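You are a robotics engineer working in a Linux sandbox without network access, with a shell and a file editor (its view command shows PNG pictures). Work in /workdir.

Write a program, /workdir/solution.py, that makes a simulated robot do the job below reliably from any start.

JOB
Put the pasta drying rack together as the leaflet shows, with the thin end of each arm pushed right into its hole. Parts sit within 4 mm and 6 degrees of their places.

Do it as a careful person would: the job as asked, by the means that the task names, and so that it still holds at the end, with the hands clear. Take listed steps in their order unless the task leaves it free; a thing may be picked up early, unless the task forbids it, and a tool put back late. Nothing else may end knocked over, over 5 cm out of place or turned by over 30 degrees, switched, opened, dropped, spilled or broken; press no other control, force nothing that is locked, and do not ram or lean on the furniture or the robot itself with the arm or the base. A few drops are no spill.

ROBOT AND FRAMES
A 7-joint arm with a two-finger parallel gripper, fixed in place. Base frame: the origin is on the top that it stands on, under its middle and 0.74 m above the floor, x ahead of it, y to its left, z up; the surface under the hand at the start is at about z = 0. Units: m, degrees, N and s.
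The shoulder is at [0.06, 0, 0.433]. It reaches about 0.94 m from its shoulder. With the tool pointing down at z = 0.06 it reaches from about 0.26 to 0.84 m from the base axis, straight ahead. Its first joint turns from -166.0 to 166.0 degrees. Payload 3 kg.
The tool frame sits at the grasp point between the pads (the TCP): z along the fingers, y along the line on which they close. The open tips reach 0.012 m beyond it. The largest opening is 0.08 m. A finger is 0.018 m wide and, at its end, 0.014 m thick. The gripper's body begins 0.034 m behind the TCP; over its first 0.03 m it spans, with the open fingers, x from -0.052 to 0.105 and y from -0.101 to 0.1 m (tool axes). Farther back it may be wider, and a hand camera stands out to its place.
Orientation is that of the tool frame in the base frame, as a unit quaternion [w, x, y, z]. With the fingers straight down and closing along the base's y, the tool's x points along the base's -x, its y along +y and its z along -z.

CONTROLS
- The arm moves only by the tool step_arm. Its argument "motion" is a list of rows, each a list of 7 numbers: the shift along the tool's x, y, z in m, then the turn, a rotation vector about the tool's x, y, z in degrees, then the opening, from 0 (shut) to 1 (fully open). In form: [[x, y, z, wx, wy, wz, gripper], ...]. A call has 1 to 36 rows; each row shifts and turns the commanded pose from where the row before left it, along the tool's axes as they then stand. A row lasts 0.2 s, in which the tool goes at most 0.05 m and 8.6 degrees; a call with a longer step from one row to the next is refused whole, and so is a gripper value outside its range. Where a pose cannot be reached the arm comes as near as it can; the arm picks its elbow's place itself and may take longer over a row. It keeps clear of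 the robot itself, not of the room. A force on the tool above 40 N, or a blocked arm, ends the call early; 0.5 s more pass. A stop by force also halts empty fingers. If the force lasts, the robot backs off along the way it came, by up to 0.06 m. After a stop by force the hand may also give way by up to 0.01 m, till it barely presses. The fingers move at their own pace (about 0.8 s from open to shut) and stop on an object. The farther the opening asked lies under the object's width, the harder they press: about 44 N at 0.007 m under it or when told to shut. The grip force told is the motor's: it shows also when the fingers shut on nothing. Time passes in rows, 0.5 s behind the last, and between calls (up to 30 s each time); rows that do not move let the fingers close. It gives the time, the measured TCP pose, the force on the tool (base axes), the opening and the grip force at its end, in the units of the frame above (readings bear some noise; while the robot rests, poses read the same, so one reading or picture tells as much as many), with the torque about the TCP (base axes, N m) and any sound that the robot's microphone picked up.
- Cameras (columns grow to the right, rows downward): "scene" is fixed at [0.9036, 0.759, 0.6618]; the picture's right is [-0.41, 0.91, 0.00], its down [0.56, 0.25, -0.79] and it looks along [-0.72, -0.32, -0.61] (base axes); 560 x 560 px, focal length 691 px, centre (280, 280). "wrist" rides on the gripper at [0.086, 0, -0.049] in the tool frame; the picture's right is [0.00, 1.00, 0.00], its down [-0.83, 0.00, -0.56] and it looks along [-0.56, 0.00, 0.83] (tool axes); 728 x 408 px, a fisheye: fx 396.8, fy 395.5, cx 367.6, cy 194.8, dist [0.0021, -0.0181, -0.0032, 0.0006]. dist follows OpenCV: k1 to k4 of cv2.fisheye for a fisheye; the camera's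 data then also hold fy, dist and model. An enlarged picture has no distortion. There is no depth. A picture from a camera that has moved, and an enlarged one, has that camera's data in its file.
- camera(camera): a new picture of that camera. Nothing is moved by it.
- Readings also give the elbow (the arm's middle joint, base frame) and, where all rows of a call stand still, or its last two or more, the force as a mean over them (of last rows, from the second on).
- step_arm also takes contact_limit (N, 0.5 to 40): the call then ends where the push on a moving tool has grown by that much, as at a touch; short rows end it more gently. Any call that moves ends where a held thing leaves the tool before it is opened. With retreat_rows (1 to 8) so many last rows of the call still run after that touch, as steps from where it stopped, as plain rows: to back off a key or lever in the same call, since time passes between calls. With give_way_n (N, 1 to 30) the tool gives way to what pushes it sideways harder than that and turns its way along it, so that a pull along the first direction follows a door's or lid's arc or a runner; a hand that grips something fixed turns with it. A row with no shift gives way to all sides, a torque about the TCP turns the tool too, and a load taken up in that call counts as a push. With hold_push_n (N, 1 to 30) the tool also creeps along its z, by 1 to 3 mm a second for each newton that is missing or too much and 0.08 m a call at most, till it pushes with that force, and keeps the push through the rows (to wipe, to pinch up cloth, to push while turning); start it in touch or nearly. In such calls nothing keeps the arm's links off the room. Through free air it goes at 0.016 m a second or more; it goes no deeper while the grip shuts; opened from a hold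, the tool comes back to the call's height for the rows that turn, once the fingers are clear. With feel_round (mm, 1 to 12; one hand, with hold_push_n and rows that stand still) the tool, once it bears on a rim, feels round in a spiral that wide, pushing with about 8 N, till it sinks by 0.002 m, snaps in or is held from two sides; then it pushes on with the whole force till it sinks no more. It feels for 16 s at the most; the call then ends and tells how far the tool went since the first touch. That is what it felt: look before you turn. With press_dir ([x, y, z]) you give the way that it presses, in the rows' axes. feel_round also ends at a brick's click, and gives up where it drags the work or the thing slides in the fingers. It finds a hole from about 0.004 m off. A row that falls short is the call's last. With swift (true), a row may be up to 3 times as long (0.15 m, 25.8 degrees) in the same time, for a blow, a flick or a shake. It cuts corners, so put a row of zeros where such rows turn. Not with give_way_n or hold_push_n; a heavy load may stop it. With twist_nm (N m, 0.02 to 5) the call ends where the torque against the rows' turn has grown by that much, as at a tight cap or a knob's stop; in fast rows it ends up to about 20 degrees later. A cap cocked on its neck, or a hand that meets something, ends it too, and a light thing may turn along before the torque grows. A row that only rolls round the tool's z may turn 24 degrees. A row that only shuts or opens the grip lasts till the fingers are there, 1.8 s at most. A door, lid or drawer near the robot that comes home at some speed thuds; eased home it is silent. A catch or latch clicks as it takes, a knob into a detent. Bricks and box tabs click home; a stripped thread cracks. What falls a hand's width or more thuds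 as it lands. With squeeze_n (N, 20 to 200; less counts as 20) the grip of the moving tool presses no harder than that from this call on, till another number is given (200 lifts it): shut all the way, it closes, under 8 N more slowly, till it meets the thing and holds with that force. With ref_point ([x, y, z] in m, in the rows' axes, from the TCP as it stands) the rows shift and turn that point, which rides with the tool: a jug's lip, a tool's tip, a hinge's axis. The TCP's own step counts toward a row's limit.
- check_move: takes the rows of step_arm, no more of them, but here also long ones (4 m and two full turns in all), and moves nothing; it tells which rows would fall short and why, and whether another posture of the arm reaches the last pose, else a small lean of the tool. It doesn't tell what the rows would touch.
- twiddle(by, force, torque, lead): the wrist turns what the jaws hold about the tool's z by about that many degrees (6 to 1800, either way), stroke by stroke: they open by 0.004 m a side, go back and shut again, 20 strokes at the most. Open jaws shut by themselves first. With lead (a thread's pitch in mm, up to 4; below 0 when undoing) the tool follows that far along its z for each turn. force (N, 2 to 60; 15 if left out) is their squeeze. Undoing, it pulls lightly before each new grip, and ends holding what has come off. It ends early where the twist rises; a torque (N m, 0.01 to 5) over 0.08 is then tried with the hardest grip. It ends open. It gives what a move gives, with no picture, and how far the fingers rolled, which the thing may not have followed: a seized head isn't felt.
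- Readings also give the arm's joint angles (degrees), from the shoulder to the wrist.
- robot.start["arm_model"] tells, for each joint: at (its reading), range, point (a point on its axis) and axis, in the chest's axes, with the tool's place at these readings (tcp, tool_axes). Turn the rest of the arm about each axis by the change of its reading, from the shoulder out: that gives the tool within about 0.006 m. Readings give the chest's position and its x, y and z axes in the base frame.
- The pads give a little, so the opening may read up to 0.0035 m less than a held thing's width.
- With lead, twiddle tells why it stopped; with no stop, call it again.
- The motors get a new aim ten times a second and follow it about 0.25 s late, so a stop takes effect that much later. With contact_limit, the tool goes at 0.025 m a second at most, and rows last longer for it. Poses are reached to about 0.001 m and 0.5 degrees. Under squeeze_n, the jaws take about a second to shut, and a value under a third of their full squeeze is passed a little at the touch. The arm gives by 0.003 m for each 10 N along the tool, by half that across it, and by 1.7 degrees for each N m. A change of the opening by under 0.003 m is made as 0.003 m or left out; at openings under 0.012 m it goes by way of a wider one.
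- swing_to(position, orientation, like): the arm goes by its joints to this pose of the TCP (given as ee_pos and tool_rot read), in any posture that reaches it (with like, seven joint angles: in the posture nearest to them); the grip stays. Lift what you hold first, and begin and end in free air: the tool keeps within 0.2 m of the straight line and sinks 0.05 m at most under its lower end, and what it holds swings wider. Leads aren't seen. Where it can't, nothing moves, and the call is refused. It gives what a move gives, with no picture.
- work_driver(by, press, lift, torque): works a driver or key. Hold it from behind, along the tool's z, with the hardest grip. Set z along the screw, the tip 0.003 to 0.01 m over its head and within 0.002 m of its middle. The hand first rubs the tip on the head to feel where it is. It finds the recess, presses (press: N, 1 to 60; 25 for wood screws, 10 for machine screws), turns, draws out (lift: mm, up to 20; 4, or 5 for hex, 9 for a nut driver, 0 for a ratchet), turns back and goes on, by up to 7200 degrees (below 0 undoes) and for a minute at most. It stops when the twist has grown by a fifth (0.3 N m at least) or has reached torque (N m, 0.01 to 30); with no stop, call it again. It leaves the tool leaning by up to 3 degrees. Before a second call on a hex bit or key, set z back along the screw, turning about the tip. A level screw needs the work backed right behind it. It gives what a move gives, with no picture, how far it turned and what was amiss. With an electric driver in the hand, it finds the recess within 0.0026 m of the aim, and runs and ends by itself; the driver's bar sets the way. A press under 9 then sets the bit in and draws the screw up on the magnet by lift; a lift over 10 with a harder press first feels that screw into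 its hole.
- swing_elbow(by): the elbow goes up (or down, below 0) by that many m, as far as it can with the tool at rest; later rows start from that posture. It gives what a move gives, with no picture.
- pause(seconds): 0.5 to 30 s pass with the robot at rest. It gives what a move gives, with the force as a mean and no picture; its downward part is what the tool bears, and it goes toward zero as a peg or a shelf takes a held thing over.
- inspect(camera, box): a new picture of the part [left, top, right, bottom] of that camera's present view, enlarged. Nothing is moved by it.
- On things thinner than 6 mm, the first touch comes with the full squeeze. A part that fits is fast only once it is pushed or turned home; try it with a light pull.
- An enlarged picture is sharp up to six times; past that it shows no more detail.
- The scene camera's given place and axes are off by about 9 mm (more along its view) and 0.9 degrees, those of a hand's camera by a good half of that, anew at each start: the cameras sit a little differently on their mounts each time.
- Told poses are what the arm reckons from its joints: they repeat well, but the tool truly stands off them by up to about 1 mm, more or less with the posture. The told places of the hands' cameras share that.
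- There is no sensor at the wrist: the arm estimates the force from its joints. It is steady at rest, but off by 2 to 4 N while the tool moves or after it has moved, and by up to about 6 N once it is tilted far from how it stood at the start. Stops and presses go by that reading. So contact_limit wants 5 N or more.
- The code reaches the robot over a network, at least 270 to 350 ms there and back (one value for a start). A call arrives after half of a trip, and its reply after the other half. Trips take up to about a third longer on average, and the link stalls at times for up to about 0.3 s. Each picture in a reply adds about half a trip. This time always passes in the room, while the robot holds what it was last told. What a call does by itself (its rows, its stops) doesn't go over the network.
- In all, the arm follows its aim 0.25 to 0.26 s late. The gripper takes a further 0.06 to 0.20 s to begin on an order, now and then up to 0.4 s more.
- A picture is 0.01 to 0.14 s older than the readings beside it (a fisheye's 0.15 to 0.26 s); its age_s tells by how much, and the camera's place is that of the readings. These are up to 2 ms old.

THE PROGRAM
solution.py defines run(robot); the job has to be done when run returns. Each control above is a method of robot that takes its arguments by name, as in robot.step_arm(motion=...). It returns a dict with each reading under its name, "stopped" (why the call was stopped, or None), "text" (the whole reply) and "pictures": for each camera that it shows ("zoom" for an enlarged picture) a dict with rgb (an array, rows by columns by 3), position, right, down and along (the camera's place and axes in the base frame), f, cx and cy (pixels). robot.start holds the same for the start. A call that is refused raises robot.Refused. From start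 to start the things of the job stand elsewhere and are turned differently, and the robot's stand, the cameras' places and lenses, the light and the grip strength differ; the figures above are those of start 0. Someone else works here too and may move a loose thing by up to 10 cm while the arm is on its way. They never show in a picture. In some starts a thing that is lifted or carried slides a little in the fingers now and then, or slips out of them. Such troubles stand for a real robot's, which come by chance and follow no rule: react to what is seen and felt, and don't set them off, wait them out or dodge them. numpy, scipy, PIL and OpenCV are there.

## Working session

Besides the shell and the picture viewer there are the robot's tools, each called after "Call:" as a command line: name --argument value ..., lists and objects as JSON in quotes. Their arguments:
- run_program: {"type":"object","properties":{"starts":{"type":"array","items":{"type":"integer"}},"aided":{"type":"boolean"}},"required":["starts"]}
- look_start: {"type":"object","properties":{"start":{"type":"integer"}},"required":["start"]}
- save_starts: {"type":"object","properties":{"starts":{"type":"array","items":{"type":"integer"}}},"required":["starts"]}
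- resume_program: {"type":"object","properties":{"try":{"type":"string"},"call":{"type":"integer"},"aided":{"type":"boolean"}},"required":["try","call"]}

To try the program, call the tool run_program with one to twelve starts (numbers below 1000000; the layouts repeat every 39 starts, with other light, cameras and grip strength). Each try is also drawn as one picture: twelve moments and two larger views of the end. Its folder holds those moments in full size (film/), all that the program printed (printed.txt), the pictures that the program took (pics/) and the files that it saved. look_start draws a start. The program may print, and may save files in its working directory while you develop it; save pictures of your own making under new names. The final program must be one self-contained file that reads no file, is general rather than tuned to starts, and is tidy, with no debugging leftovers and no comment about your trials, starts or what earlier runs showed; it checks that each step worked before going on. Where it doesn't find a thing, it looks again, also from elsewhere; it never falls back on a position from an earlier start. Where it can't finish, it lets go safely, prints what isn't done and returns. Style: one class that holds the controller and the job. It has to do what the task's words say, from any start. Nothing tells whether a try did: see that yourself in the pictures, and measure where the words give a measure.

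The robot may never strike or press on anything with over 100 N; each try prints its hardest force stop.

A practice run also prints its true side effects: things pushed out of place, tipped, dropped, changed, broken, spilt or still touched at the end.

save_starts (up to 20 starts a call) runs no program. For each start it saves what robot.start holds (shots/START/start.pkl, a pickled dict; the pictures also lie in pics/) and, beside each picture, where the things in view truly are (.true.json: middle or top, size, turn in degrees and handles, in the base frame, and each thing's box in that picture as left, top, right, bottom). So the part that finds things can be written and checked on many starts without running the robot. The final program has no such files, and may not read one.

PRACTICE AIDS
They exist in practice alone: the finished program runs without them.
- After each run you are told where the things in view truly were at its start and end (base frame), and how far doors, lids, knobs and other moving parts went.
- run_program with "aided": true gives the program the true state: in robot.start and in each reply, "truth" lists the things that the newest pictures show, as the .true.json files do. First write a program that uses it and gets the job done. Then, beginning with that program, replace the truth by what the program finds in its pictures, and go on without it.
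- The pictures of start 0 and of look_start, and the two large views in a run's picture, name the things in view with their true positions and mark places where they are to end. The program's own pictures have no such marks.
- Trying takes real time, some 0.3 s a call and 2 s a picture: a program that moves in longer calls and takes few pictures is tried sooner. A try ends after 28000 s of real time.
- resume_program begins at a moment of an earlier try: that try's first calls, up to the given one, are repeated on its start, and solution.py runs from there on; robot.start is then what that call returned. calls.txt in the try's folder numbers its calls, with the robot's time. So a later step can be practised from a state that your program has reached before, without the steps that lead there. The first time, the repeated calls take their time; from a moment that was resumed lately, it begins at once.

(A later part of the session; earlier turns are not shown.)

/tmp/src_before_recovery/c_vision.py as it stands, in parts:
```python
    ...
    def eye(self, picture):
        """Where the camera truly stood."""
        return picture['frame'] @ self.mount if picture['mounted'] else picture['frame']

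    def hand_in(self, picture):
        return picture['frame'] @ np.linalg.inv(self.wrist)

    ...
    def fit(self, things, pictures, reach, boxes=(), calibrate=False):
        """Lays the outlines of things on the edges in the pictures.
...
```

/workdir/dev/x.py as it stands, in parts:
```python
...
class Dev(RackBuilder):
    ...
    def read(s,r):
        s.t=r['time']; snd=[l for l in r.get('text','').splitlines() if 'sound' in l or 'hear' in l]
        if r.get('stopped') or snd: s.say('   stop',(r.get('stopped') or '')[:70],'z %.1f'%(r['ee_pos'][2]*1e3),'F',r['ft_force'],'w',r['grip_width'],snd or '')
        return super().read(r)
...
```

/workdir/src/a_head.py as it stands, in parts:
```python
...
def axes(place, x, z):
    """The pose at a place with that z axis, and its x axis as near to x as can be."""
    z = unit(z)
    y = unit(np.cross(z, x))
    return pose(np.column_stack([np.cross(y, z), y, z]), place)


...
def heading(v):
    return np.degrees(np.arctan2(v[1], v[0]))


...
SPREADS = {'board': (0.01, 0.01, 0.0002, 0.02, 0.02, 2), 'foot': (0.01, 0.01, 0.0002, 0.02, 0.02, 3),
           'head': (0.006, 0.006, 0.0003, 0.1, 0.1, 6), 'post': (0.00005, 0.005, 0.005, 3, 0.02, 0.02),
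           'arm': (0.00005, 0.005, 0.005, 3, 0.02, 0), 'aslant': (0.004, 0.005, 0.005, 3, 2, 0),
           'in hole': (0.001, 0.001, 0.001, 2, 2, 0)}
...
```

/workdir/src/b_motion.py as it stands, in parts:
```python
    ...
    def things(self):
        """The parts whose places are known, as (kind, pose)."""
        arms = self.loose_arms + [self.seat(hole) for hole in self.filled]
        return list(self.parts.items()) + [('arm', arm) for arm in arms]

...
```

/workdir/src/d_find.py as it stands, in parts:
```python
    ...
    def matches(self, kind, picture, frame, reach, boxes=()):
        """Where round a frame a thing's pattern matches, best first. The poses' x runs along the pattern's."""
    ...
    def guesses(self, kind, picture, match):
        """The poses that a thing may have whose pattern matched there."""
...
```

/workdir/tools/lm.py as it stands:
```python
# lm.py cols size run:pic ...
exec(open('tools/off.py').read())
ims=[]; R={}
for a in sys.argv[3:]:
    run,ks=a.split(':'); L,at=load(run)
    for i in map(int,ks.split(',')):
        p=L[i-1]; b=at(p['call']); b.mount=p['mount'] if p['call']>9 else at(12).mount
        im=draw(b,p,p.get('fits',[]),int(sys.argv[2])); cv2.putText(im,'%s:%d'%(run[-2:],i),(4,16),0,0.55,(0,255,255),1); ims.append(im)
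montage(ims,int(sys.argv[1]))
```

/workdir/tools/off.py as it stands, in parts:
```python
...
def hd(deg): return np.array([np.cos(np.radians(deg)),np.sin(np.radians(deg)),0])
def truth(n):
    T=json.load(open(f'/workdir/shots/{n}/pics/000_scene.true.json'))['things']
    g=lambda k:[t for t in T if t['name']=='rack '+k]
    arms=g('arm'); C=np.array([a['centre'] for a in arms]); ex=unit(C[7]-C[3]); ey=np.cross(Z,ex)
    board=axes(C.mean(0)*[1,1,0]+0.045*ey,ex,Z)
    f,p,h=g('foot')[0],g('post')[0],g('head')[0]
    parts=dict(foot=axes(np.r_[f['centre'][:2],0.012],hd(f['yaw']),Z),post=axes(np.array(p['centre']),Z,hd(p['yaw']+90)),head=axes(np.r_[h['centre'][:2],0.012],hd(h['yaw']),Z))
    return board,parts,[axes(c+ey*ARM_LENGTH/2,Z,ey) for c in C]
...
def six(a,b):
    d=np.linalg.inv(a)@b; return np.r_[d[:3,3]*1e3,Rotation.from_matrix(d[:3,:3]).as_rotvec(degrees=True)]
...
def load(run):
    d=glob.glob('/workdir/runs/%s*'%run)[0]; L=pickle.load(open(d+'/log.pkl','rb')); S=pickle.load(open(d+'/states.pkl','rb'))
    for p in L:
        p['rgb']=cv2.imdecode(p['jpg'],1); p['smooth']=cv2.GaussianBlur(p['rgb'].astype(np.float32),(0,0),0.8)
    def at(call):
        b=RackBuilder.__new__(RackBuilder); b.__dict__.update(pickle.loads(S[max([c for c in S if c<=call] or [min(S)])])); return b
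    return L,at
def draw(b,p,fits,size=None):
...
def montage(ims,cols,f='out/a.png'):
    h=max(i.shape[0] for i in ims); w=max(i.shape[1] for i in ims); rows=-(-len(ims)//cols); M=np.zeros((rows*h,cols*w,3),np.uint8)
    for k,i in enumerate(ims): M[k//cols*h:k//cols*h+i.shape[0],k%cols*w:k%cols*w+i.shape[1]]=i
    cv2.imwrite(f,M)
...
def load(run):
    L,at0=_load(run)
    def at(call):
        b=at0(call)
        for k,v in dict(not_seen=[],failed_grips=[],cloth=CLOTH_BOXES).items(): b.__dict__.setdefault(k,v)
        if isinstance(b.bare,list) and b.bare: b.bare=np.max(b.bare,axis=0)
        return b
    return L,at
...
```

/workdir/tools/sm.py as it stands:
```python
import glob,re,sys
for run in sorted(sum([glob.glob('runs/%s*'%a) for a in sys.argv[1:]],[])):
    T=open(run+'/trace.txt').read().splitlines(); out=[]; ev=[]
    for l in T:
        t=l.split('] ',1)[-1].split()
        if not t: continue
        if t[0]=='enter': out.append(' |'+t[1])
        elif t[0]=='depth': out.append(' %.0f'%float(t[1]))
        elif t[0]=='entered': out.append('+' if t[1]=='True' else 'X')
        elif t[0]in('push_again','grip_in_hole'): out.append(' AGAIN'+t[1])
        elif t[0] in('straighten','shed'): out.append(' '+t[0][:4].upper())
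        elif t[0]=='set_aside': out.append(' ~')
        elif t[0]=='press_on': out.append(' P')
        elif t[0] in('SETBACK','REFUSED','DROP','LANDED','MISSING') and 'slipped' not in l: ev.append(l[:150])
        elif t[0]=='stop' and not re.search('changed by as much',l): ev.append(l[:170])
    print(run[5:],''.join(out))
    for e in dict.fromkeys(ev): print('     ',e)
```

Call:
run_program --starts '[86,87,88,89,90,91,92,93,94,95,96,97]' --aided true

```text
start 86: the program ran to its end; ended at 684 s after 264 calls; force stops 0; side effects: none; picture: runs/038_start86/film.png
truly, at the start (base frame, m): rack foot middle [0.54, 0.096, 0.029], turned 3.0 degrees; rack post middle [0.361, 0.241, 0.025], turned 87.0 degrees; rack head middle [0.561, 0.261, 0.036], turned -81.0 degrees; rack arm middle [0.396, 0.092, 0.029], turned -87.0 degrees; rack arm middle [0.351, 0.09, 0.029], turned -87.0 degrees; rack arm middle [0.306, 0.087, 0.029], turned -87.0 degrees; rack arm middle [0.261, 0.084, 0.029], turned -87.0 degrees; rack arm middle [0.685, 0.109, 0.029], turned -87.0 degrees; rack arm middle [0.73, 0.112, 0.029], turned -87.0 degrees; rack arm middle [0.775, 0.115, 0.029], turned -87.0 degrees; rack arm middle [0.82, 0.117, 0.029], turned -87.0 degrees; drying rack board middle [0.537, 0.146, 0.014], turned 3.0 degrees
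truly, at the end (base frame, m): rack foot middle [0.54, 0.096, 0.029], turned 3.0 degrees; rack post middle [0.54, 0.096, 0.136], turned -177.0 degrees; rack head middle [0.54, 0.096, 0.25], turned -177.0 degrees; rack arm middle [0.545, -0.002, 0.262], turned -87.0 degrees; rack arm middle [0.534, 0.193, 0.262], turned 93.0 degrees; rack arm middle [0.606, 0.168, 0.262], turned 48.0 degrees; rack arm middle [0.468, 0.162, 0.262], turned 137.0 degrees; rack arm middle [0.474, 0.023, 0.262], turned -132.0 degrees; rack arm middle [0.442, 0.09, 0.262], turned -177.0 degrees; rack arm middle [0.637, 0.102, 0.262], turned 4.0 degrees; rack arm middle [0.613, 0.031, 0.262], turned -42.0 degrees; drying rack board middle [0.537, 0.146, 0.014], turned 3.0 degrees
The rack is put together.
refused [] calls 264 time 683.0 cpu 148

start 87: the program ran to its end; ended at 611 s after 245 calls; force stops 0; side effects: none; picture: runs/038_start87/film.png
truly, at the start (base frame, m): rack foot middle [0.561, -0.217, 0.029], turned -45.0 degrees; rack post middle [0.55, 0.013, 0.025], turned 44.0 degrees; rack head middle [0.767, -0.214, 0.036], turned -48.0 degrees; rack arm middle [0.462, -0.112, 0.029], turned -135.0 degrees; rack arm middle [0.43, -0.08, 0.029], turned -135.0 degrees; rack arm middle [0.398, -0.048, 0.029], turned -135.0 degrees; rack arm middle [0.366, -0.017, 0.029], turned -135.0 degrees; rack arm middle [0.668, -0.316, 0.029], turned -135.0 degrees; rack arm middle [0.7, -0.348, 0.029], turned -135.0 degrees; rack arm middle [0.732, -0.379, 0.029], turned -135.0 degrees; rack arm middle [0.764, -0.411, 0.029], turned -135.0 degrees; drying rack board middle [0.597, -0.181, 0.014], turned -45.0 degrees; drying rack leaflet middle [0.65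, 0.162, 0.133], turned -47.0 degrees
truly, at the end (base frame, m): rack foot middle [0.561, -0.217, 0.029], turned -45.0 degrees; rack post middle [0.561, -0.217, 0.136], turned 45.0 degrees; rack head middle [0.561, -0.217, 0.25], turned -45.0 degrees; rack arm middle [0.492, -0.148, 0.262], turned 135.0 degrees; rack arm middle [0.659, -0.216, 0.262], turned 0.0 degrees; rack arm middle [0.463, -0.219, 0.262], turned -178.0 degrees; rack arm middle [0.561, -0.119, 0.262], turned 90.0 degrees; rack arm middle [0.63, -0.287, 0.262], turned -46.0 degrees; rack arm middle [0.63, -0.147, 0.262], turned 45.0 degrees; rack arm middle [0.493, -0.287, 0.262], turned -135.0 degrees; rack arm middle [0.561, -0.314, 0.262], turned -90.0 degrees; drying rack board middle [0.597, -0.182, 0.014], turned -45.0 degrees
[35] The head isn't where it was.
The rack is put together.
refused [] calls 245 time 610.2 cpu 136

start 88: the program ran to its end; ended at 680 s after 262 calls; force stops 0; side effects: none; picture: runs/038_start88/film.png
truly, at the start (base frame, m): rack foot middle [0.594, 0.086, 0.029], turned -25.0 degrees; rack post middle [0.424, 0.247, 0.025], turned 89.0 degrees; rack head middle [0.705, 0.254, 0.036], turned 5.0 degrees; rack arm middle [0.455, 0.099, 0.029], turned -88.0 degrees; rack arm middle [0.41, 0.097, 0.029], turned -88.0 degrees; rack arm middle [0.365, 0.095, 0.029], turned -88.0 degrees; rack arm middle [0.32, 0.093, 0.029], turned -88.0 degrees; rack arm middle [0.745, 0.11, 0.029], turned -88.0 degrees; rack arm middle [0.79, 0.112, 0.029], turned -88.0 degrees; rack arm middle [0.835, 0.113, 0.029], turned -88.0 degrees; rack arm middle [0.88, 0.115, 0.029], turned -88.0 degrees; drying rack leaflet middle [0.31, 0.432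, 0.133], turned 0.0 degrees; drying rack board middle [0.598, 0.149, 0.014], turned 2.0 degrees; green t-shirt middle [0.691, 0.433, 0.032], its own corners (two of the hem, then the upper outer ends) [[0.696, 0.354, 0.001], [0.687, 0.426, 0.001], [0.789, 0.482, 0.001], [0.614, 0.378, 0.001]], the middle of its top edge [0.713, 0.517, 0.005], 21% lying open
truly, at the end (base frame, m): rack foot middle [0.594, 0.086, 0.029], turned -25.0 degrees; rack post middle [0.595, 0.086, 0.136], turned 155.0 degrees; rack head middle [0.594, 0.086, 0.25], turned -25.0 degrees; rack arm middle [0.63, -0.005, 0.262], turned -68.0 degrees; rack arm middle [0.561, 0.178, 0.262], turned 110.0 degrees; rack arm middle [0.686, 0.121, 0.262], turned 21.0 degrees; rack arm middle [0.506, 0.128, 0.262], turned 155.0 degrees; rack arm middle [0.684, 0.047, 0.262], turned -23.0 degrees; rack arm middle [0.634, 0.175, 0.262], turned 66.0 degrees; rack arm middle [0.553, -0.003, 0.262], turned -115.0 degrees; rack arm middle [0.503, 0.051, 0.264], turned -159.0 degrees; drying rack board middle [0.598, 0.149, 0.014], turned 2.0 degrees
[46] The head slipped out of the fingers.
The rack is put together.
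refused [] calls 262 time 678.8 cpu 147

start 89: the program ran to its end; ended at 707 s after 279 calls; force stops 0; side effects: none; picture: runs/038_start89/film.png
truly, at the start (base frame, m): rack foot middle [0.565, 0.221, 0.029], turned -139.0 degrees; rack post middle [0.795, 0.215, 0.025], turned -55.0 degrees; rack head middle [0.642, 0.05, 0.036], turned -60.0 degrees; rack arm middle [0.677, 0.312, 0.029], turned 131.0 degrees; rack arm middle [0.711, 0.341, 0.029], turned 131.0 degrees; rack arm middle [0.746, 0.37, 0.029], turned 131.0 degrees; rack arm middle [0.78, 0.4, 0.029], turned 131.0 degrees; rack arm middle [0.458, 0.122, 0.029], turned 131.0 degrees; rack arm middle [0.424, 0.093, 0.029], turned 131.0 degrees; rack arm middle [0.39, 0.063, 0.029], turned 131.0 degrees; rack arm middle [0.355, 0.034, 0.029], turned 131.0 degrees
truly, at the end (base frame, m): rack foot middle [0.565, 0.221, 0.029], turned -139.0 degrees; rack post middle [0.565, 0.221, 0.136], turned 131.0 degrees; rack head middle [0.565, 0.221, 0.25], turned -49.0 degrees; rack arm middle [0.629, 0.147, 0.262], turned -50.0 degrees; rack arm middle [0.639, 0.285, 0.262], turned 41.0 degrees; rack arm middle [0.501, 0.296, 0.262], turned 131.0 degrees; rack arm middle [0.662, 0.215, 0.262], turned -4.0 degrees; rack arm middle [0.491, 0.157, 0.262], turned -139.0 degrees; rack arm middle [0.558, 0.124, 0.262], turned -94.0 degrees; rack arm middle [0.467, 0.229, 0.262], turned 176.0 degrees; rack arm middle [0.571, 0.319, 0.262], turned 86.0 degrees; drying rack board middle [0.597, 0.183, 0.014], turned -139.0 degrees
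The rack is put together.
refused [] calls 279 time 706.6 cpu 169

start 90: the program ran to its end; ended at 657 s after 256 calls; force stops 0; side effects: none; picture: runs/038_start90/film.png
truly, at the start (base frame, m): rack foot middle [0.26, 0.536, 0.029], turned 49.0 degrees; rack post middle [0.032, 0.509, 0.025], turned 135.0 degrees; rack head middle [0.209, 0.709, 0.036], turned -122.0 degrees; rack arm middle [0.161, 0.43, 0.029], turned -41.0 degrees; rack arm middle [0.132, 0.396, 0.029], turned -41.0 degrees; rack arm middle [0.102, 0.362, 0.029], turned -41.0 degrees; rack arm middle [0.073, 0.328, 0.029], turned -41.0 degrees; rack arm middle [0.352, 0.649, 0.029], turned -41.0 degrees; rack arm middle [0.381, 0.683, 0.029], turned -41.0 degrees; rack arm middle [0.411, 0.717, 0.029], turned -41.0 degrees; rack arm middle [0.441, 0.751, 0.029], turned -41.0 degrees; drying rack leaflet middle [-0.162, 0.587, 0.133], turned 45.0 degrees; drying rack board middle [0.222, 0.569, 0.014], turned 49.0 degrees
truly, at the end (base frame, m): rack foot middle [0.26, 0.536, 0.029], turned 49.0 degrees; rack post middle [0.26, 0.536, 0.136], turned 139.0 degrees; rack head middle [0.26, 0.536, 0.25], turned -131.0 degrees; rack arm middle [0.197, 0.461, 0.262], turned -130.0 degrees; rack arm middle [0.254, 0.634, 0.262], turned 94.0 degrees; rack arm middle [0.357, 0.542, 0.262], turned 4.0 degrees; rack arm middle [0.266, 0.438, 0.262], turned -86.0 degrees; rack arm middle [0.186, 0.601, 0.262], turned 138.0 degrees; rack arm middle [0.324, 0.61, 0.262], turned 49.0 degrees; rack arm middle [0.335, 0.473, 0.262], turned -40.0 degrees; rack arm middle [0.162, 0.528, 0.262], turned -176.0 degrees; drying rack board middle [0.222, 0.569, 0.014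], turned 49.0 degrees
The rack is put together.
refused [] calls 256 time 656.0 cpu 150

start 91: the program ran to its end; ended at 685 s after 265 calls; force stops 0; side effects: none; picture: runs/038_start91/film.png
truly, at the start (base frame, m): rack foot middle [0.146, -0.491, 0.029], turned -89.0 degrees; rack post middle [0.299, -0.319, 0.025], turned -5.0 degrees; rack head middle [0.306, -0.547, 0.036], turned 117.0 degrees; rack arm middle [0.15, -0.347, 0.029], turned -179.0 degrees; rack arm middle [0.149, -0.302, 0.029], turned -179.0 degrees; rack arm middle [0.149, -0.257, 0.029], turned -179.0 degrees; rack arm middle [0.148, -0.212, 0.029], turned -179.0 degrees; rack arm middle [0.153, -0.637, 0.029], turned -179.0 degrees; rack arm middle [0.153, -0.682, 0.029], turned -179.0 degrees; rack arm middle [0.154, -0.727, 0.029], turned -179.0 degrees; rack arm middle [0.154, -0.772, 0.029], turned -179.0 degrees; drying rack leaflet middle [0.482, -0.234, 0.133], turned -90.0 degrees; drying rack board middle [0.196, -0.491, 0.014], turned -89.0 degrees
truly, at the end (base frame, m): rack foot middle [0.146, -0.491, 0.029], turned -89.0 degrees; rack post middle [0.146, -0.491, 0.136], turned 91.0 degrees; rack head middle [0.146, -0.491, 0.25], turned 91.0 degrees; rack arm middle [0.244, -0.49, 0.262], turned 0.0 degrees; rack arm middle [0.049, -0.492, 0.262], turned -179.0 degrees; rack arm middle [0.076, -0.422, 0.262], turned 135.0 degrees; rack arm middle [0.079, -0.561, 0.262], turned -134.0 degrees; rack arm middle [0.215, -0.421, 0.262], turned 45.0 degrees; rack arm middle [0.146, -0.393, 0.262], turned 90.0 degrees; rack arm middle [0.148, -0.588, 0.262], turned -89.0 degrees; rack arm middle [0.215, -0.56, 0.262], turned -46.0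 degrees; drying rack board middle [0.196, -0.491, 0.014], turned -89.0 degrees
The rack is put together.
refused [] calls 265 time 684.7 cpu 155

start 92: the program ran to its end; ended at 690 s after 266 calls; force stops 0; side effects: none; picture: runs/038_start92/film.png
truly, at the start (base frame, m): rack foot middle [0.242, 0.535, 0.029], turned -87.0 degrees; rack post middle [0.389, 0.712, 0.025], turned 2.0 degrees; rack head middle [0.4, 0.372, 0.036], turned -75.0 degrees; rack arm middle [0.24, 0.679, 0.029], turned -177.0 degrees; rack arm middle [0.238, 0.724, 0.029], turned -177.0 degrees; rack arm middle [0.236, 0.769, 0.029], turned -177.0 degrees; rack arm middle [0.234, 0.814, 0.029], turned -177.0 degrees; rack arm middle [0.254, 0.39, 0.029], turned -177.0 degrees; rack arm middle [0.256, 0.345, 0.029], turned -177.0 degrees; rack arm middle [0.258, 0.3, 0.029], turned -177.0 degrees; rack arm middle [0.26, 0.255, 0.029], turned -177.0 degrees; drying rack board middle [0.292, 0.537, 0.014], turned -87.0 degrees
truly, at the end (base frame, m): rack foot middle [0.242, 0.535, 0.029], turned -87.0 degrees; rack post middle [0.242, 0.535, 0.136], turned -177.0 degrees; rack head middle [0.242, 0.535, 0.25], turned -87.0 degrees; rack arm middle [0.314, 0.469, 0.262], turned -42.0 degrees; rack arm middle [0.238, 0.633, 0.262], turned 92.0 degrees; rack arm middle [0.34, 0.539, 0.262], turned 2.0 degrees; rack arm middle [0.169, 0.602, 0.262], turned 137.0 degrees; rack arm middle [0.144, 0.531, 0.262], turned -178.0 degrees; rack arm middle [0.248, 0.437, 0.262], turned -86.0 degrees; rack arm middle [0.176, 0.463, 0.262], turned -132.0 degrees; rack arm middle [0.307, 0.608, 0.262], turned 48.0 degrees; drying rack board middle [0.292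, 0.537, 0.014], turned -87.0 degrees
The rack is put together.
refused [186] calls 265 time 689.5 cpu 169

start 93: the program ran to its end; ended at 674 s after 257 calls; force stops 0; side effects: none; picture: runs/038_start93/film.png
truly, at the start (base frame, m): rack foot middle [0.453, 0.195, 0.029], turned -2.0 degrees; rack post middle [0.288, 0.355, 0.025], turned 88.0 degrees; rack head middle [0.631, 0.37, 0.036], turned 146.0 degrees; rack arm middle [0.309, 0.204, 0.029], turned -92.0 degrees; rack arm middle [0.264, 0.206, 0.029], turned -92.0 degrees; rack arm middle [0.219, 0.207, 0.029], turned -92.0 degrees; rack arm middle [0.174, 0.209, 0.029], turned -92.0 degrees; rack arm middle [0.598, 0.195, 0.029], turned -92.0 degrees; rack arm middle [0.643, 0.193, 0.029], turned -92.0 degrees; rack arm middle [0.688, 0.192, 0.029], turned -92.0 degrees; rack arm middle [0.733, 0.19, 0.029], turned -92.0 degrees; drying rack board middle [0.454, 0.245, 0.014], turned -2.0 degrees
truly, at the end (base frame, m): rack foot middle [0.453, 0.195, 0.029], turned -2.0 degrees; rack post middle [0.453, 0.195, 0.136], turned 178.0 degrees; rack head middle [0.453, 0.195, 0.25], turned 178.0 degrees; rack arm middle [0.356, 0.197, 0.262], turned 179.0 degrees; rack arm middle [0.386, 0.266, 0.262], turned 133.0 degrees; rack arm middle [0.524, 0.262, 0.262], turned 43.0 degrees; rack arm middle [0.381, 0.128, 0.262], turned -137.0 degrees; rack arm middle [0.449, 0.097, 0.262], turned -93.0 degrees; rack arm middle [0.456, 0.292, 0.262], turned 88.0 degrees; rack arm middle [0.551, 0.191, 0.262], turned -2.0 degrees; rack arm middle [0.52, 0.123, 0.262], turned -47.0 degrees; drying rack board middle [0.454, 0.245, 0.014], turned -2.0 degrees
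The rack is put together.
refused [] calls 257 time 673.2 cpu 163

start 94: the program ran to its end; ended at 658 s after 253 calls; force stops 0; side effects: none; picture: runs/038_start94/film.png
truly, at the start (base frame, m): rack foot middle [0.472, -0.183, 0.029], turned -44.0 degrees; rack post middle [0.46, 0.046, 0.025], turned 40.0 degrees; rack head middle [0.639, -0.103, 0.036], turned 104.0 degrees; rack arm middle [0.373, -0.079, 0.029], turned -134.0 degrees; rack arm middle [0.341, -0.047, 0.029], turned -134.0 degrees; rack arm middle [0.309, -0.016, 0.029], turned -134.0 degrees; rack arm middle [0.276, 0.016, 0.029], turned -134.0 degrees; rack arm middle [0.58, -0.282, 0.029], turned -134.0 degrees; rack arm middle [0.612, -0.313, 0.029], turned -134.0 degrees; rack arm middle [0.644, -0.345, 0.029], turned -134.0 degrees; rack arm middle [0.676, -0.376, 0.029], turned -134.0 degrees; drying rack board middle [0.507, -0.148, 0.014], turned -44.0 degrees
truly, at the end (base frame, m): rack foot middle [0.472, -0.183, 0.029], turned -44.0 degrees; rack post middle [0.472, -0.184, 0.136], turned 136.0 degrees; rack head middle [0.473, -0.183, 0.25], turned 46.0 degrees; rack arm middle [0.402, -0.115, 0.262], turned 136.0 degrees; rack arm middle [0.473, -0.281, 0.262], turned -90.0 degrees; rack arm middle [0.375, -0.184, 0.262], turned -179.0 degrees; rack arm middle [0.472, -0.085, 0.262], turned 90.0 degrees; rack arm middle [0.57, -0.183, 0.262], turned 0.0 degrees; rack arm middle [0.542, -0.252, 0.262], turned -45.0 degrees; rack arm middle [0.54, -0.112, 0.262], turned 47.0 degrees; rack arm middle [0.403, -0.252, 0.262], turned -136.0 degrees; drying rack board middle [0.507, -0.148, 0.014], turned -44.0 degrees; drying rack leaflet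 middle [0.551, 0.198, 0.133], turned -45.0 degrees
The rack is put together.
refused [] calls 253 time 657.3 cpu 150

start 95: the program ran to its end; ended at 600 s after 238 calls; force stops 0; side effects: none; picture: runs/038_start95/film.png
truly, at the start (base frame, m): rack foot middle [0.577, 0.235, 0.029], turned 1.0 degrees; rack post middle [0.405, 0.387, 0.025], turned 86.0 degrees; rack head middle [0.624, 0.389, 0.036], turned -34.0 degrees; rack arm middle [0.433, 0.238, 0.029], turned -89.0 degrees; rack arm middle [0.388, 0.237, 0.029], turned -89.0 degrees; rack arm middle [0.343, 0.236, 0.029], turned -89.0 degrees; rack arm middle [0.298, 0.235, 0.029], turned -89.0 degrees; rack arm middle [0.723, 0.243, 0.029], turned -89.0 degrees; rack arm middle [0.768, 0.243, 0.029], turned -89.0 degrees; rack arm middle [0.813, 0.244, 0.029], turned -89.0 degrees; rack arm middle [0.858, 0.245, 0.029], turned -89.0 degrees; drying rack board middle [0.577, 0.285, 0.014], turned 1.0 degrees
truly, at the end (base frame, m): rack foot middle [0.577, 0.235, 0.029], turned 1.0 degrees; rack post middle [0.577, 0.235, 0.136], turned 91.0 degrees; rack head middle [0.577, 0.235, 0.25], turned -89.0 degrees; rack arm middle [0.48, 0.233, 0.262], turned -179.0 degrees; rack arm middle [0.645, 0.305, 0.262], turned 46.0 degrees; rack arm middle [0.51, 0.164, 0.262], turned -133.0 degrees; rack arm middle [0.507, 0.303, 0.262], turned 135.0 degrees; rack arm middle [0.675, 0.236, 0.262], turned 1.0 degrees; rack arm middle [0.58, 0.137, 0.262], turned -88.0 degrees; rack arm middle [0.576, 0.333, 0.262], turned 91.0 degrees; rack arm middle [0.648, 0.167, 0.262], turned -44.0 degrees; drying rack board middle [0.577, 0.285, 0.014], turned 1.0 degrees
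The rack is put together.
refused [] calls 238 time 599.9 cpu 130

start 96: the program ran to its end; ended at 756 s after 247 calls; force stops 0; side effects: none; picture: runs/038_start96/film.png
truly, at the start (base frame, m): rack foot middle [0.236, 0.495, 0.029], turned 177.0 degrees; rack post middle [0.405, 0.681, 0.025], turned 3.0 degrees; rack head middle [0.445, 0.368, 0.036], turned -175.0 degrees; rack arm middle [0.255, 0.651, 0.029], turned -179.0 degrees; rack arm middle [0.254, 0.696, 0.029], turned -179.0 degrees; rack arm middle [0.253, 0.741, 0.029], turned -179.0 degrees; rack arm middle [0.252, 0.786, 0.029], turned -179.0 degrees; rack arm middle [0.263, 0.361, 0.029], turned -179.0 degrees; rack arm middle [0.264, 0.316, 0.029], turned -179.0 degrees; rack arm middle [0.265, 0.271, 0.029], turned -179.0 degrees; rack arm middle [0.266, 0.226, 0.029], turned -179.0 degrees; drying rack board middle [0.304, 0.508, 0.014], turned -89.0 degrees
truly, at the end (base frame, m): rack foot middle [0.236, 0.495, 0.029], turned 177.0 degrees; rack post middle [0.413, 0.681, 0.025], turned 3.0 degrees; rack head middle [0.445, 0.368, 0.036], turned -175.0 degrees; rack arm middle [0.255, 0.651, 0.029], turned -179.0 degrees; rack arm middle [0.254, 0.696, 0.029], turned -179.0 degrees; rack arm middle [0.253, 0.741, 0.029], turned -179.0 degrees; rack arm middle [0.252, 0.786, 0.029], turned -179.0 degrees; rack arm middle [0.263, 0.361, 0.029], turned -179.0 degrees; rack arm middle [0.264, 0.316, 0.029], turned -179.0 degrees; rack arm middle [0.265, 0.271, 0.029], turned -179.0 degrees; rack arm middle [0.266, 0.226, 0.029], turned -179.0 degrees; drying rack board middle [0.304, 0.508, 0.014], turned -89.0 degrees
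[20] It isn't clear how the post sits in the fingers.
[51] The post can't be taken.
[74] The post can't be taken.
[84] The post can't be taken.
[94] The post can't be taken.
[116] The post isn't where it was.
[126] The post can't be taken.
[149] The post can't be taken.
[172] The post can't be taken.
[195] The post can't be taken.
[213] The post can't be taken.
[236] The post can't be taken.
[246] The post can't be taken.
Not done: the post is not in place, the head is not in place, 8 of the 8 arms are not seen right in their holes.
refused [] calls 247 time 755.6 cpu 331

start 97: the program ran to its end; ended at 668 s after 268 calls; force stops 0; side effects: none; picture: runs/038_start97/film.png
truly, at the start (base frame, m): rack foot middle [0.554, 0.196, 0.029], turned -1.0 degrees; rack post middle [0.387, 0.355, 0.025], turned 87.0 degrees; rack head middle [0.69, 0.364, 0.036], turned -79.0 degrees; rack arm middle [0.41, 0.204, 0.029], turned -91.0 degrees; rack arm middle [0.365, 0.205, 0.029], turned -91.0 degrees; rack arm middle [0.32, 0.206, 0.029], turned -91.0 degrees; rack arm middle [0.275, 0.207, 0.029], turned -91.0 degrees; rack arm middle [0.7, 0.198, 0.029], turned -91.0 degrees; rack arm middle [0.745, 0.197, 0.029], turned -91.0 degrees; rack arm middle [0.789, 0.196, 0.029], turned -91.0 degrees; rack arm middle [0.834, 0.195, 0.029], turned -91.0 degrees
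truly, at the end (base frame, m): rack foot middle [0.554, 0.196, 0.029], turned -1.0 degrees; rack post middle [0.554, 0.196, 0.136], turned 89.0 degrees; rack head middle [0.554, 0.196, 0.25], turned -1.0 degrees; rack arm middle [0.456, 0.2, 0.262], turned 178.0 degrees; rack arm middle [0.622, 0.126, 0.262], turned -46.0 degrees; rack arm middle [0.625, 0.263, 0.262], turned 44.0 degrees; rack arm middle [0.483, 0.128, 0.263], turned -136.0 degrees; rack arm middle [0.553, 0.098, 0.262], turned -90.0 degrees; rack arm middle [0.652, 0.195, 0.262], turned -1.0 degrees; rack arm middle [0.556, 0.294, 0.262], turned 88.0 degrees; rack arm middle [0.486, 0.267, 0.262], turned 133.0 degrees; drying rack board middle [0.555, 0.246, 0.014], turned -1.0 degrees
The rack is put together.
refused [185, 185, 185, 185, 185, 185, 185, 185, 185, 185] calls 258 time 667.2 cpu 143
```

```bash
cd /workdir; python tools/sm.py 038 | cut -c1-200 | grep -v "can't be taken"; cut -c1-170 runs/038_start96/trace.txt | head -60
```

```text
038_start86  P P P ~ |6 8+ 16 ~ |2 7+ 17 |4 10+ 16 |0 7+ 17 |1 7+ 17 |7 7+ 16 |3 8+ 19 |5 7+ 16 AGAIN7 18
038_start87  P P ~ |2 7+ 16 |6 7+ 16 |0 7+ 16 |4 7+ 16 |1 7+ 16 |5 8+ 17 |3 7+ 16 |7 7+ 16
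      [35 81s p9] SETBACK The head isn't where it was.
038_start88  P P P ~ |2 8+ 16 |4 7+ 16 |0 7+ 16 |6 6+ 16 |1 7+ 16 |7 7+ 16 |5 6+ 16 |3 7+ 14 17
      [46 111s p9]    stop stopped in row 6: the held thing left the tool; the commanded pose is  z 111.4 F [0.1, -1.1, -0.6] w 0.0008 
038_start89  P P |2 7+ 16 ~ |6 7+ 16 |4 7+ 15 17 |0 7+ 17 ~ |3 7+ 16 |7 7+ 17 |5 7+ 16 |1 7+ 16 AGAIN0 19
038_start90  P P P ~ |4 7+ 16 |6 7+ 16 |2 7+ 16 |0 6+ 16 |5 8+ 18 |1 7+ 16 |7 7+ 16 |3 8+ 17 AGAIN5 17
038_start91  P P P ~ ~ |2 8+ 16 ~ |6 7+ 17 |4 7+ 18 |0 7+ 16 |7 6+ 15 16 |1 7+ 16 |3 6+ 16 |5 7+ 16
038_start92  P P P ~ |2 8+ 16 ~ |4 8+ 16 |6 7+ 16 |0 7+ 18 |1 7+ 17 |5 7+ 17 |3 7+ 16 |7 7+ 16
      REFUSED 186 it found no way there; nothing moved
038_start93  P P ~ ~ ~ |2 8+ 16 |6 6+ 18 |0 7+ 16 |4 8+ 19 |5 7+ 18 |1 8+ 17 |3 7+ 17 |7 8+ 16
038_start94  P P ~ |2 7+ 15 16 ~ |6 7+ 16 |0 7+ 15 16 |4 8+ 18 |1 6+ 12 16 |5 8+ 18 |7 7+ 17 |3 8+ 18
038_start95  P P ~ |2 7+ 16 |6 8+ 16 |0 7+ 16 |4 7+ 17 |1 8+ 16 |3 8+ 17 |5 8+ 17 |7 7+ 16
038_start96  ~
      [20 56s p6] SETBACK It isn't clear how the post sits in the fingers.
      [116 376s p44] SETBACK The post isn't where it was.
038_start97  P P P ~ |6 6+ 16 |2 6+ 16 |0 8+ 16 |4 6+ 17 |1 7+ 17 ~ |7 8+ 16 |3 7+ 17 |5 7+ 17
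      REFUSED 185 it found no way there; nothing moved
[0 0s p0] take_stock
[9 16s p4]    stock ['foot', 'post', 'head'] 8 fixed set() set() mount [ 8.8 -4.9  5.4 -0.5 -0.6 -0.4]
[9 16s p4] take_hold post
[13 40s p5]    fit look_closely post 0.84 [-0.  -0.9 -0.3  0.   0.  -0. ]
[16 48s p5]    held True 0.0257 [20.  0. 11.  0. 76.  0.] [-0.17  0.12  0.03]
[17 50s p5] mount_post
[20 56s p6]    fit measure_load post 0.06 [ 0.3 -0.4  0.   0.4  1.4 -0. ]
[20 56s p6]    fit measure_load post 0.15 [13.3  0.4 -0.3 -0.1 36.4  0. ]
[20 56s p6]    fit measure_load post 0.21 [ 0.7  0.2 -3.7 -0.  -1.  -0. ]
[20 56s p6]    fit measure_load post 0.21 [ 0.8  1.2 -0.  -0.1 -1.8 -0. ]
[20 56s p6] SETBACK It isn't clear how the post sits in the fingers.
[20 56s p6] set_aside
[23 64s p7]    fit measure_load post 0.03 [ 0.1 -0.1  0.   0.   0.1 -0. ]
[23 64s p7]    fit measure_load post 0.58 [12.2  1.2  0.5 -0.3 38.4  0.1]
[23 64s p7]    fit measure_load post 0.50 [-0.3 -0.   0.  -0.   0.3 -0. ]
[23 64s p7]    fit measure_load post 0.52 [ 0.   0.3  0.  -0.1 -0.1  0. ]
[28 75s p7] take_stock
[49 127s p16] check_rack
[51 131s p17]    fit measure_head head 0.15 [ 0.2 -0.  -0.1 -0.  -0.   0.1]
[51 131s p17]    fit measure_post post 0.15 [ 1.4 -2.   0.  -0.6 -0.1  0.1]
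[51 131s p17]    fit take_stock head 0.20 [ 0.5  2.1  0.  -0.   0.  -1.3]
[51 131s p17]    fit take_stock post 0.38 [-0.   2.4  0.1  0.9  0.  -0. ]
[51 131s p17]    fit take_stock post 0.40 [-3.3  2.8  0.6  0.9 -0.3  0. ]
[51 131s p17]    fit take_stock arm 0.22 [ 0.   0.9 -1.6 -0.4 -0.   0. ]
[51 131s p17]    fit take_stock arm 0.23 [-0.   0.9 -1.6 -0.2 -0.3  0. ]
[51 131s p17]    fit take_stock arm 0.08 [-0.  -0.4 -0.   0.5  0.   0. ]
[51 131s p17]    fit take_stock arm 0.10 [ 0.5 -0.4 -0.4  0.5  0.4  0. ]
[51 131s p17]    fit take_stock arm 0.28 [ 5.9  0.2 -0.2 -1.2 -1.7  0. ]
[51 131s p17]    fit take_stock arm 0.27 [-0.  -1.3  1.5 -0.   0.   0. ]
[51 131s p17]    fit take_stock arm 0.40 [-3.6 -2.5  2.  -0.   0.1  0. ]
[51 131s p17]    fit take_stock arm 0.28 [-0.  -0.3  0.4 -0.2  0.  -0. ]
[51 131s p17]    fit take_stock arm 0.44 [-4.9 -2.7  1.  -0.1 -0.1 -0. ]
[51 131s p17]    fit take_stock arm 0.40 [-0.  -1.3 -0.2 -0.7  0.   0. ]
[51 131s p17]    fit take_stock arm 0.46 [-2.6 -1.9  3.4 -0.6 -0.1  0. ]
[51 131s p17]    fit take_stock arm 0.28 [-0.  -3.2  1.5 -0.9  0.   0. ]
[51 131s p17]    fit take_stock arm 0.26 [ 0.1 -3.1  1.4 -1.   0.   0. ]
[51 131s p17]    fit take_stock arm 0.13 [-0.5 -4.4  2.8  1.5  1.2 -0. ]
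[51 131s p17]    stock ['foot', 'post'] 8 fixed set() set() mount [ 8.8 -4.9  5.4 -0.5 -0.6 -0.4]
[51 131s p17] take_hold post
[51 131s p17]    held False 0.0797 None [-0.15  0.13  0.03]
[51 131s p17] SETBACK The post can't be taken.
[51 131s p17] take_stock
[72 212s p26] check_rack
[74 216s p27]    fit measure_head head 0.16 [ 0.2 -0.  -0.1 -0.  -0.   0.2]
[74 216s p27]    fit measure_post post 0.15 [ 1.7 -2.1  0.  -0.4 -0.1 -0.1]
[74 216s p27]    fit take_stock post 0.52 [-0.   0.3  0.7  0.2  0.   0. ]
[74 216s p27]    fit take_stock post 0.57 [-3.5 -0.2 -0.8  0.3 -0.4  0. ]
[74 216s p27]    fit take_stock arm 0.61 [-0.   1.1  0.  -0.   0.   0. ]
[74 216s p27]    fit take_stock arm 0.79 [-2.5  0.3 -0.5 -0.   0.   0. ]
[74 216s p27]    fit take_stock arm 0.50 [ 0.   0.8  0.9 -0.2 -0.   0. ]
[74 216s p27]    fit take_stock arm 0.61 [ 1.2  0.4  0.9  0.1 -0.3  0. ]
[74 216s p27]    fit take_stock arm 0.47 [ 0.   0.6  0.9 -0.3 -0.   0. ]
[74 216s p27]    fit take_stock arm 0.58 [ 0.9  0.3  1.8 -0.  -0.5  0. ]
[74 216s p27]    fit take_stock arm 0.76 [-0.  -0.2 -0.1 -0.1  0.   0. ]
[74 216s p27]    fit take_stock arm 0.55 [-0.  -0.2 -0.4 -0.   0.   0. ]
[74 216s p27]    fit take_stock arm 0.74 [-2.6  0.8 -1.3  0.   0.2 -0. ]
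[74 216s p27]    fit take_stock arm 0.54 [-0.  -0.2 -0.6 -0.   0.   0. ]
[74 216s p27]    fit take_stock arm 0.69 [-3.   1.4 -1.1  0.   0.2  0. ]
[74 216s p27]    fit take_stock arm 0.39 [ 0.   0.2 -1.  -0.  -0.   0. ]
[74 216s p27]    fit take_stock arm 0.55 [ 2.6  0.5  0.7 -0.   0.  -0. ]
```

```bash
cd /workdir && python tools/lm.py 3 300 038_start96:5,6,7,8,9,10; sed -n 61,200p runs/038_start96/trace.txt | grep -v "fit take_stock arm\|measure_" | cut -c1-150 | head -24
```

```text
[74 216s p27]    stock ['foot', 'post'] 8 fixed set() set() mount [ 8.8 -4.9  5.4 -0.5 -0.6 -0.4]
[74 216s p27] take_hold post
[74 216s p27]    held False 0.0797 None [-0.15  0.13  0.03]
[74 216s p27] SETBACK The post can't be taken.
[74 216s p27] take_stock
[82 260s p30] check_rack
[84 264s p31]    fit take_stock post 0.26 [ 0.   1.1  3.2 -0.7 -0.  -0. ]
[84 264s p31]    fit take_stock post 0.26 [ 0.8  1.4  3.4 -1.   0.4  0. ]
[84 264s p31]    stock ['foot', 'post', 'head'] 8 fixed set() set() mount [ 8.8 -4.9  5.4 -0.5 -0.6 -0.4]
[84 264s p31] take_hold post
[84 264s p31]    held False 0.0797 None [-0.16  0.13  0.03]
[84 264s p31] SETBACK The post can't be taken.
[84 264s p31] take_stock
[92 297s p34] check_rack
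[94 301s p35]    fit take_stock post 0.66 [0.  1.  0.4 0.1 0.  0. ]
[94 301s p35]    fit take_stock post 0.76 [ 3.9  3.   0.6  0.4 -0.4 -0. ]
[94 301s p35]    fit take_stock head 0.58 [-0.5  1.5 -0.  -0.   0.  -0.2]
[94 301s p35]    stock ['foot', 'post', 'head'] 8 fixed set() set() mount [ 8.8 -4.9  5.4 -0.5 -0.6 -0.4]
[94 301s p35] take_hold post
[94 301s p35]    held False 0.0797 None [-0.16  0.13  0.03]
[94 301s p35] SETBACK The post can't be taken.
[94 301s p35] take_stock
[110 338s p42] check_rack
[112 344s p43]    fit take_stock post 0.36 [ 0.  -0.5 -1.   1.1  0.  -0. ]
```

View /workdir/out/a.png

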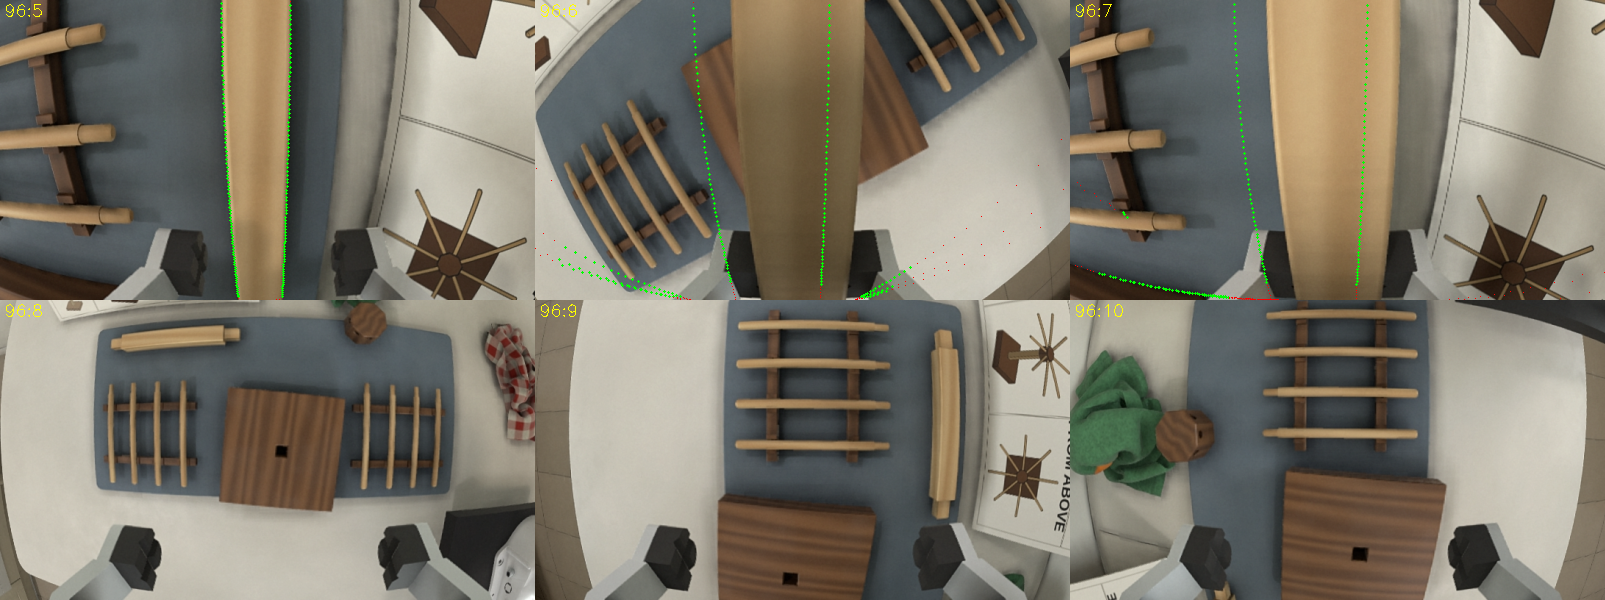

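```bash
cd /workdir && cat > /tmp/c.py <<'E'
exec(open('tools/off.py').read())
L,at=load('038_start96')
b=at(0); b.board=b.guesses('board',L[0],b.matches('board',L[0],np.eye(4),1.0)[0])[0]
true=axes(np.array([0.304,0.508,0]),hd(-89),Z)
print('scene',six(true,b.board))
pics=L[1:4]
for p in pics: print(b.hand_in(p)[:3,3],heading(b.hand_in(p)[:3,0]),b.hand_in(p)[:3,2])
for m in b.matches('board',pics[0],b.board,0.45)[:1]: b.board=b.guesses('board',pics[0],m)[0]
print('wrist',six(true,b.board)); g=b.board
ims=[draw(b,p,[('board',b.board)],300) for p in pics]
f=b.fit([('board',b.board,SPREADS['board'])],pics,0.025,calibrate=True); print(f[0][1:],six(true,f[0][0]),six(np.eye(4),b.mount))
ims+=[draw(b,p,[('board',f[0][0])],300) for p in pics]
b2=at(12); ims+=[draw(b2,p,[('board',b2.board)]+b2.things(),300) for p in pics]
print([round(b2.fit([(k,pl,SPREADS[k])],pics,0.0006)[0][1],2) for k,pl in [('board',b2.board)]+b2.things()])
montage(ims,3)
E
python /tmp/c.py; grep -h -m1 "stock \[" runs/038_*/trace.txt | sed 's/.*mount//'
```

```text
scene [-3.86   8.069  0.     0.     0.     2.   ]
[0.352 0.514 0.394] -176.7897759616349 [-0.5   -0.027 -0.866]
[0.266 0.63  0.263] 92.85366549806811 [-0.025  0.498 -0.867]
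[0.278 0.39  0.264] -86.92019447816652 [ 0.029 -0.501 -0.865]
wrist [-3.301 -7.922  0.     0.     0.     2.   ]
(np.float64(0.6567288485439672), np.float64(498.0)) [-6.171 -9.002  0.003 -0.001  0.002  1.625] [ 8.245 -5.315  5.286 -0.496 -0.578 -0.428]
 [  3.8  -0.9 -11.7  -0.6  -0.3   0.5]
 [-0.4  3.  -5.6  0.1 -0.3 -0.1]
 [-0.5  2.9  2.9 -0.5 -0.3  0.4]
 [-1.3  2.2 11.3  0.4 -0.5  0.3]
 [ 1.5 -1.8  0.7 -0.5 -0.4  0.1]
 [-1.2 -1.7  0.4  0.3 -0.4 -0.2]
 [ 5.8  0.5  9.7 -0.4 -0.4  0.2]
 [ 4.2  5.5 -1.2 -0.3  0.1 -0.3]
 [-3.  -1.7  7.8 -0.2  0.9  0.4]
 [ 1.6 -2.   1.2 -0.2 -0.5  0.4]
 [ 8.8 -4.9  5.4 -0.5 -0.6 -0.4]
 [-2.  -3.3  5.4 -0.2 -0.3  0.7]Traceback (most recent call last):
  File "/tmp/c.py", line 13, in <module>
    b2=at(12); ims+=[draw(b2,p,[('board',b2.board)]+b2.things(),300) for p in pics]
                     ~~~~^^^^^^^^^^^^^^^^^^^^^^^^^^^^^^^^^^^^^^^^^^^
  File "<string>", line 39, in draw
  File "sol", line 613, in outline
ValueError: matmul: Input operand 1 does not have enough dimensions (has 0, gufunc core with signature (n?,k),(k,m?)->(n?,m?) requires 1)
```

View /workdir/out/a.png

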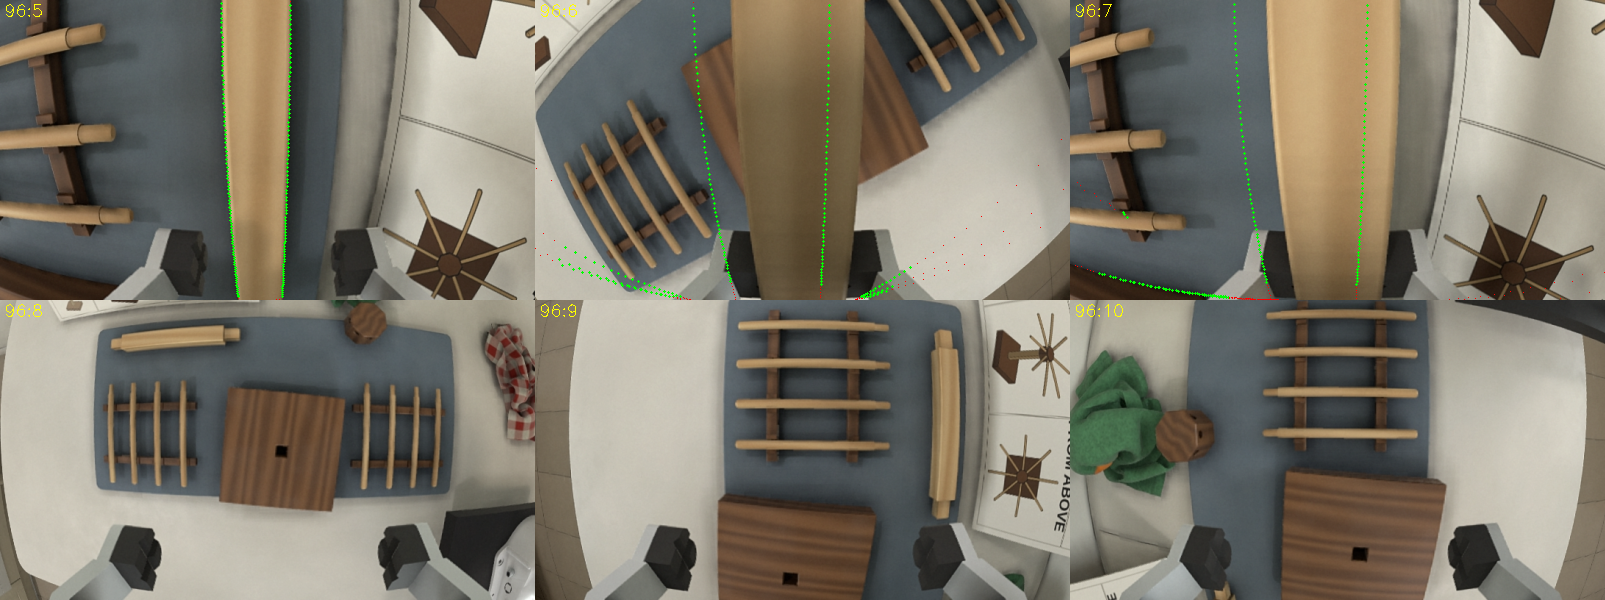

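```bash
cd /workdir && sed -i 's/b2=at(12)/b2=at(17); b2.held=None/' /tmp/c.py && python /tmp/c.py | tail -1; python - <<'E'
import pickle
T=pickle.load(open('/workdir/runs/038_start96/truth.pkl','rb'))
for n,k,t in T[:10]: print(n,k,[(x[0][5:],x[1],x[2]) for x in t][:5])
E
head -10 runs/038_start96/calls.txt | tr '\n' ';'
```

```text
[np.float64(0.66), np.float64(0.56), np.float64(0.5), np.float64(0.83), np.float64(0.58), np.float64(0.58), np.float64(0.82), np.float64(0.84), np.float64(0.83), np.float64(0.6), np.float64(0.55)]
1 camera [('foot', [0.236, 0.495, 0.029], 177.0), ('post', [0.405, 0.681, 0.025], 3.0), ('head', [0.445, 0.368, 0.036], -175.0), ('arm', [0.255, 0.651, 0.029], -179.0), ('arm', [0.254, 0.696, 0.029], -179.0)]
2 step_arm [('foot', [0.236, 0.495, 0.029], 177.0), ('post', [0.405, 0.681, 0.025], 3.0), ('head', [0.445, 0.368, 0.036], -175.0), ('arm', [0.255, 0.651, 0.029], -179.0), ('arm', [0.254, 0.696, 0.029], -179.0)]
3 swing_to [('foot', [0.236, 0.495, 0.029], 177.0), ('post', [0.405, 0.681, 0.025], 3.0), ('head', [0.445, 0.368, 0.036], -175.0), ('arm', [0.255, 0.651, 0.029], -179.0), ('arm', [0.254, 0.696, 0.029], -179.0)]
4 camera [('foot', [0.236, 0.495, 0.029], 177.0), ('post', [0.405, 0.681, 0.025], 3.0), ('head', [0.445, 0.368, 0.036], -175.0), ('arm', [0.255, 0.651, 0.029], -179.0), ('arm', [0.254, 0.696, 0.029], -179.0)]
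5 swing_to [('foot', [0.236, 0.495, 0.029], 177.0), ('post', [0.405, 0.681, 0.025], 3.0), ('head', [0.445, 0.368, 0.036], -175.0), ('arm', [0.255, 0.651, 0.029], -179.0), ('arm', [0.254, 0.696, 0.029], -179.0)]
6 camera [('foot', [0.236, 0.495, 0.029], 177.0), ('post', [0.405, 0.681, 0.025], 3.0), ('head', [0.445, 0.368, 0.036], -175.0), ('arm', [0.255, 0.651, 0.029], -179.0), ('arm', [0.254, 0.696, 0.029], -179.0)]
7 swing_to [('foot', [0.236, 0.495, 0.029], 177.0), ('post', [0.405, 0.681, 0.025], 3.0), ('head', [0.445, 0.368, 0.036], -175.0), ('arm', [0.255, 0.651, 0.029], -179.0), ('arm', [0.254, 0.696, 0.029], -179.0)]
8 swing_to [('foot', [0.236, 0.495, 0.029], 177.0), ('post', [0.405, 0.681, 0.025], 3.0), ('head', [0.445, 0.368, 0.036], -175.0), ('arm', [0.255, 0.651, 0.029], -179.0), ('arm', [0.254, 0.696, 0.029], -179.0)]
9 camera [('foot', [0.236, 0.495, 0.029], 177.0), ('post', [0.405, 0.681, 0.025], 3.0), ('head', [0.445, 0.368, 0.036], -175.0), ('arm', [0.255, 0.651, 0.029], -179.0), ('arm', [0.254, 0.696, 0.029], -179.0)]
10 step_arm [('foot', [0.236, 0.495, 0.029], 177.0), ('post', [0.405, 0.681, 0.025], 3.0), ('head', [0.445, 0.368, 0.036], -175.0), ('arm', [0.255, 0.651, 0.029], -179.0), ('arm', [0.254, 0.696, 0.029], -179.0)]
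1 0.2 s camera;2 4.4 s step_arm;3 7.1 s swing_to;4 7.5 s camera;5 10.7 s swing_to;6 11.0 s camera;7 13.8 s swing_to;8 16.2 s swing_to;9 16.6 s camera;10 33.4 s step_arm;
```

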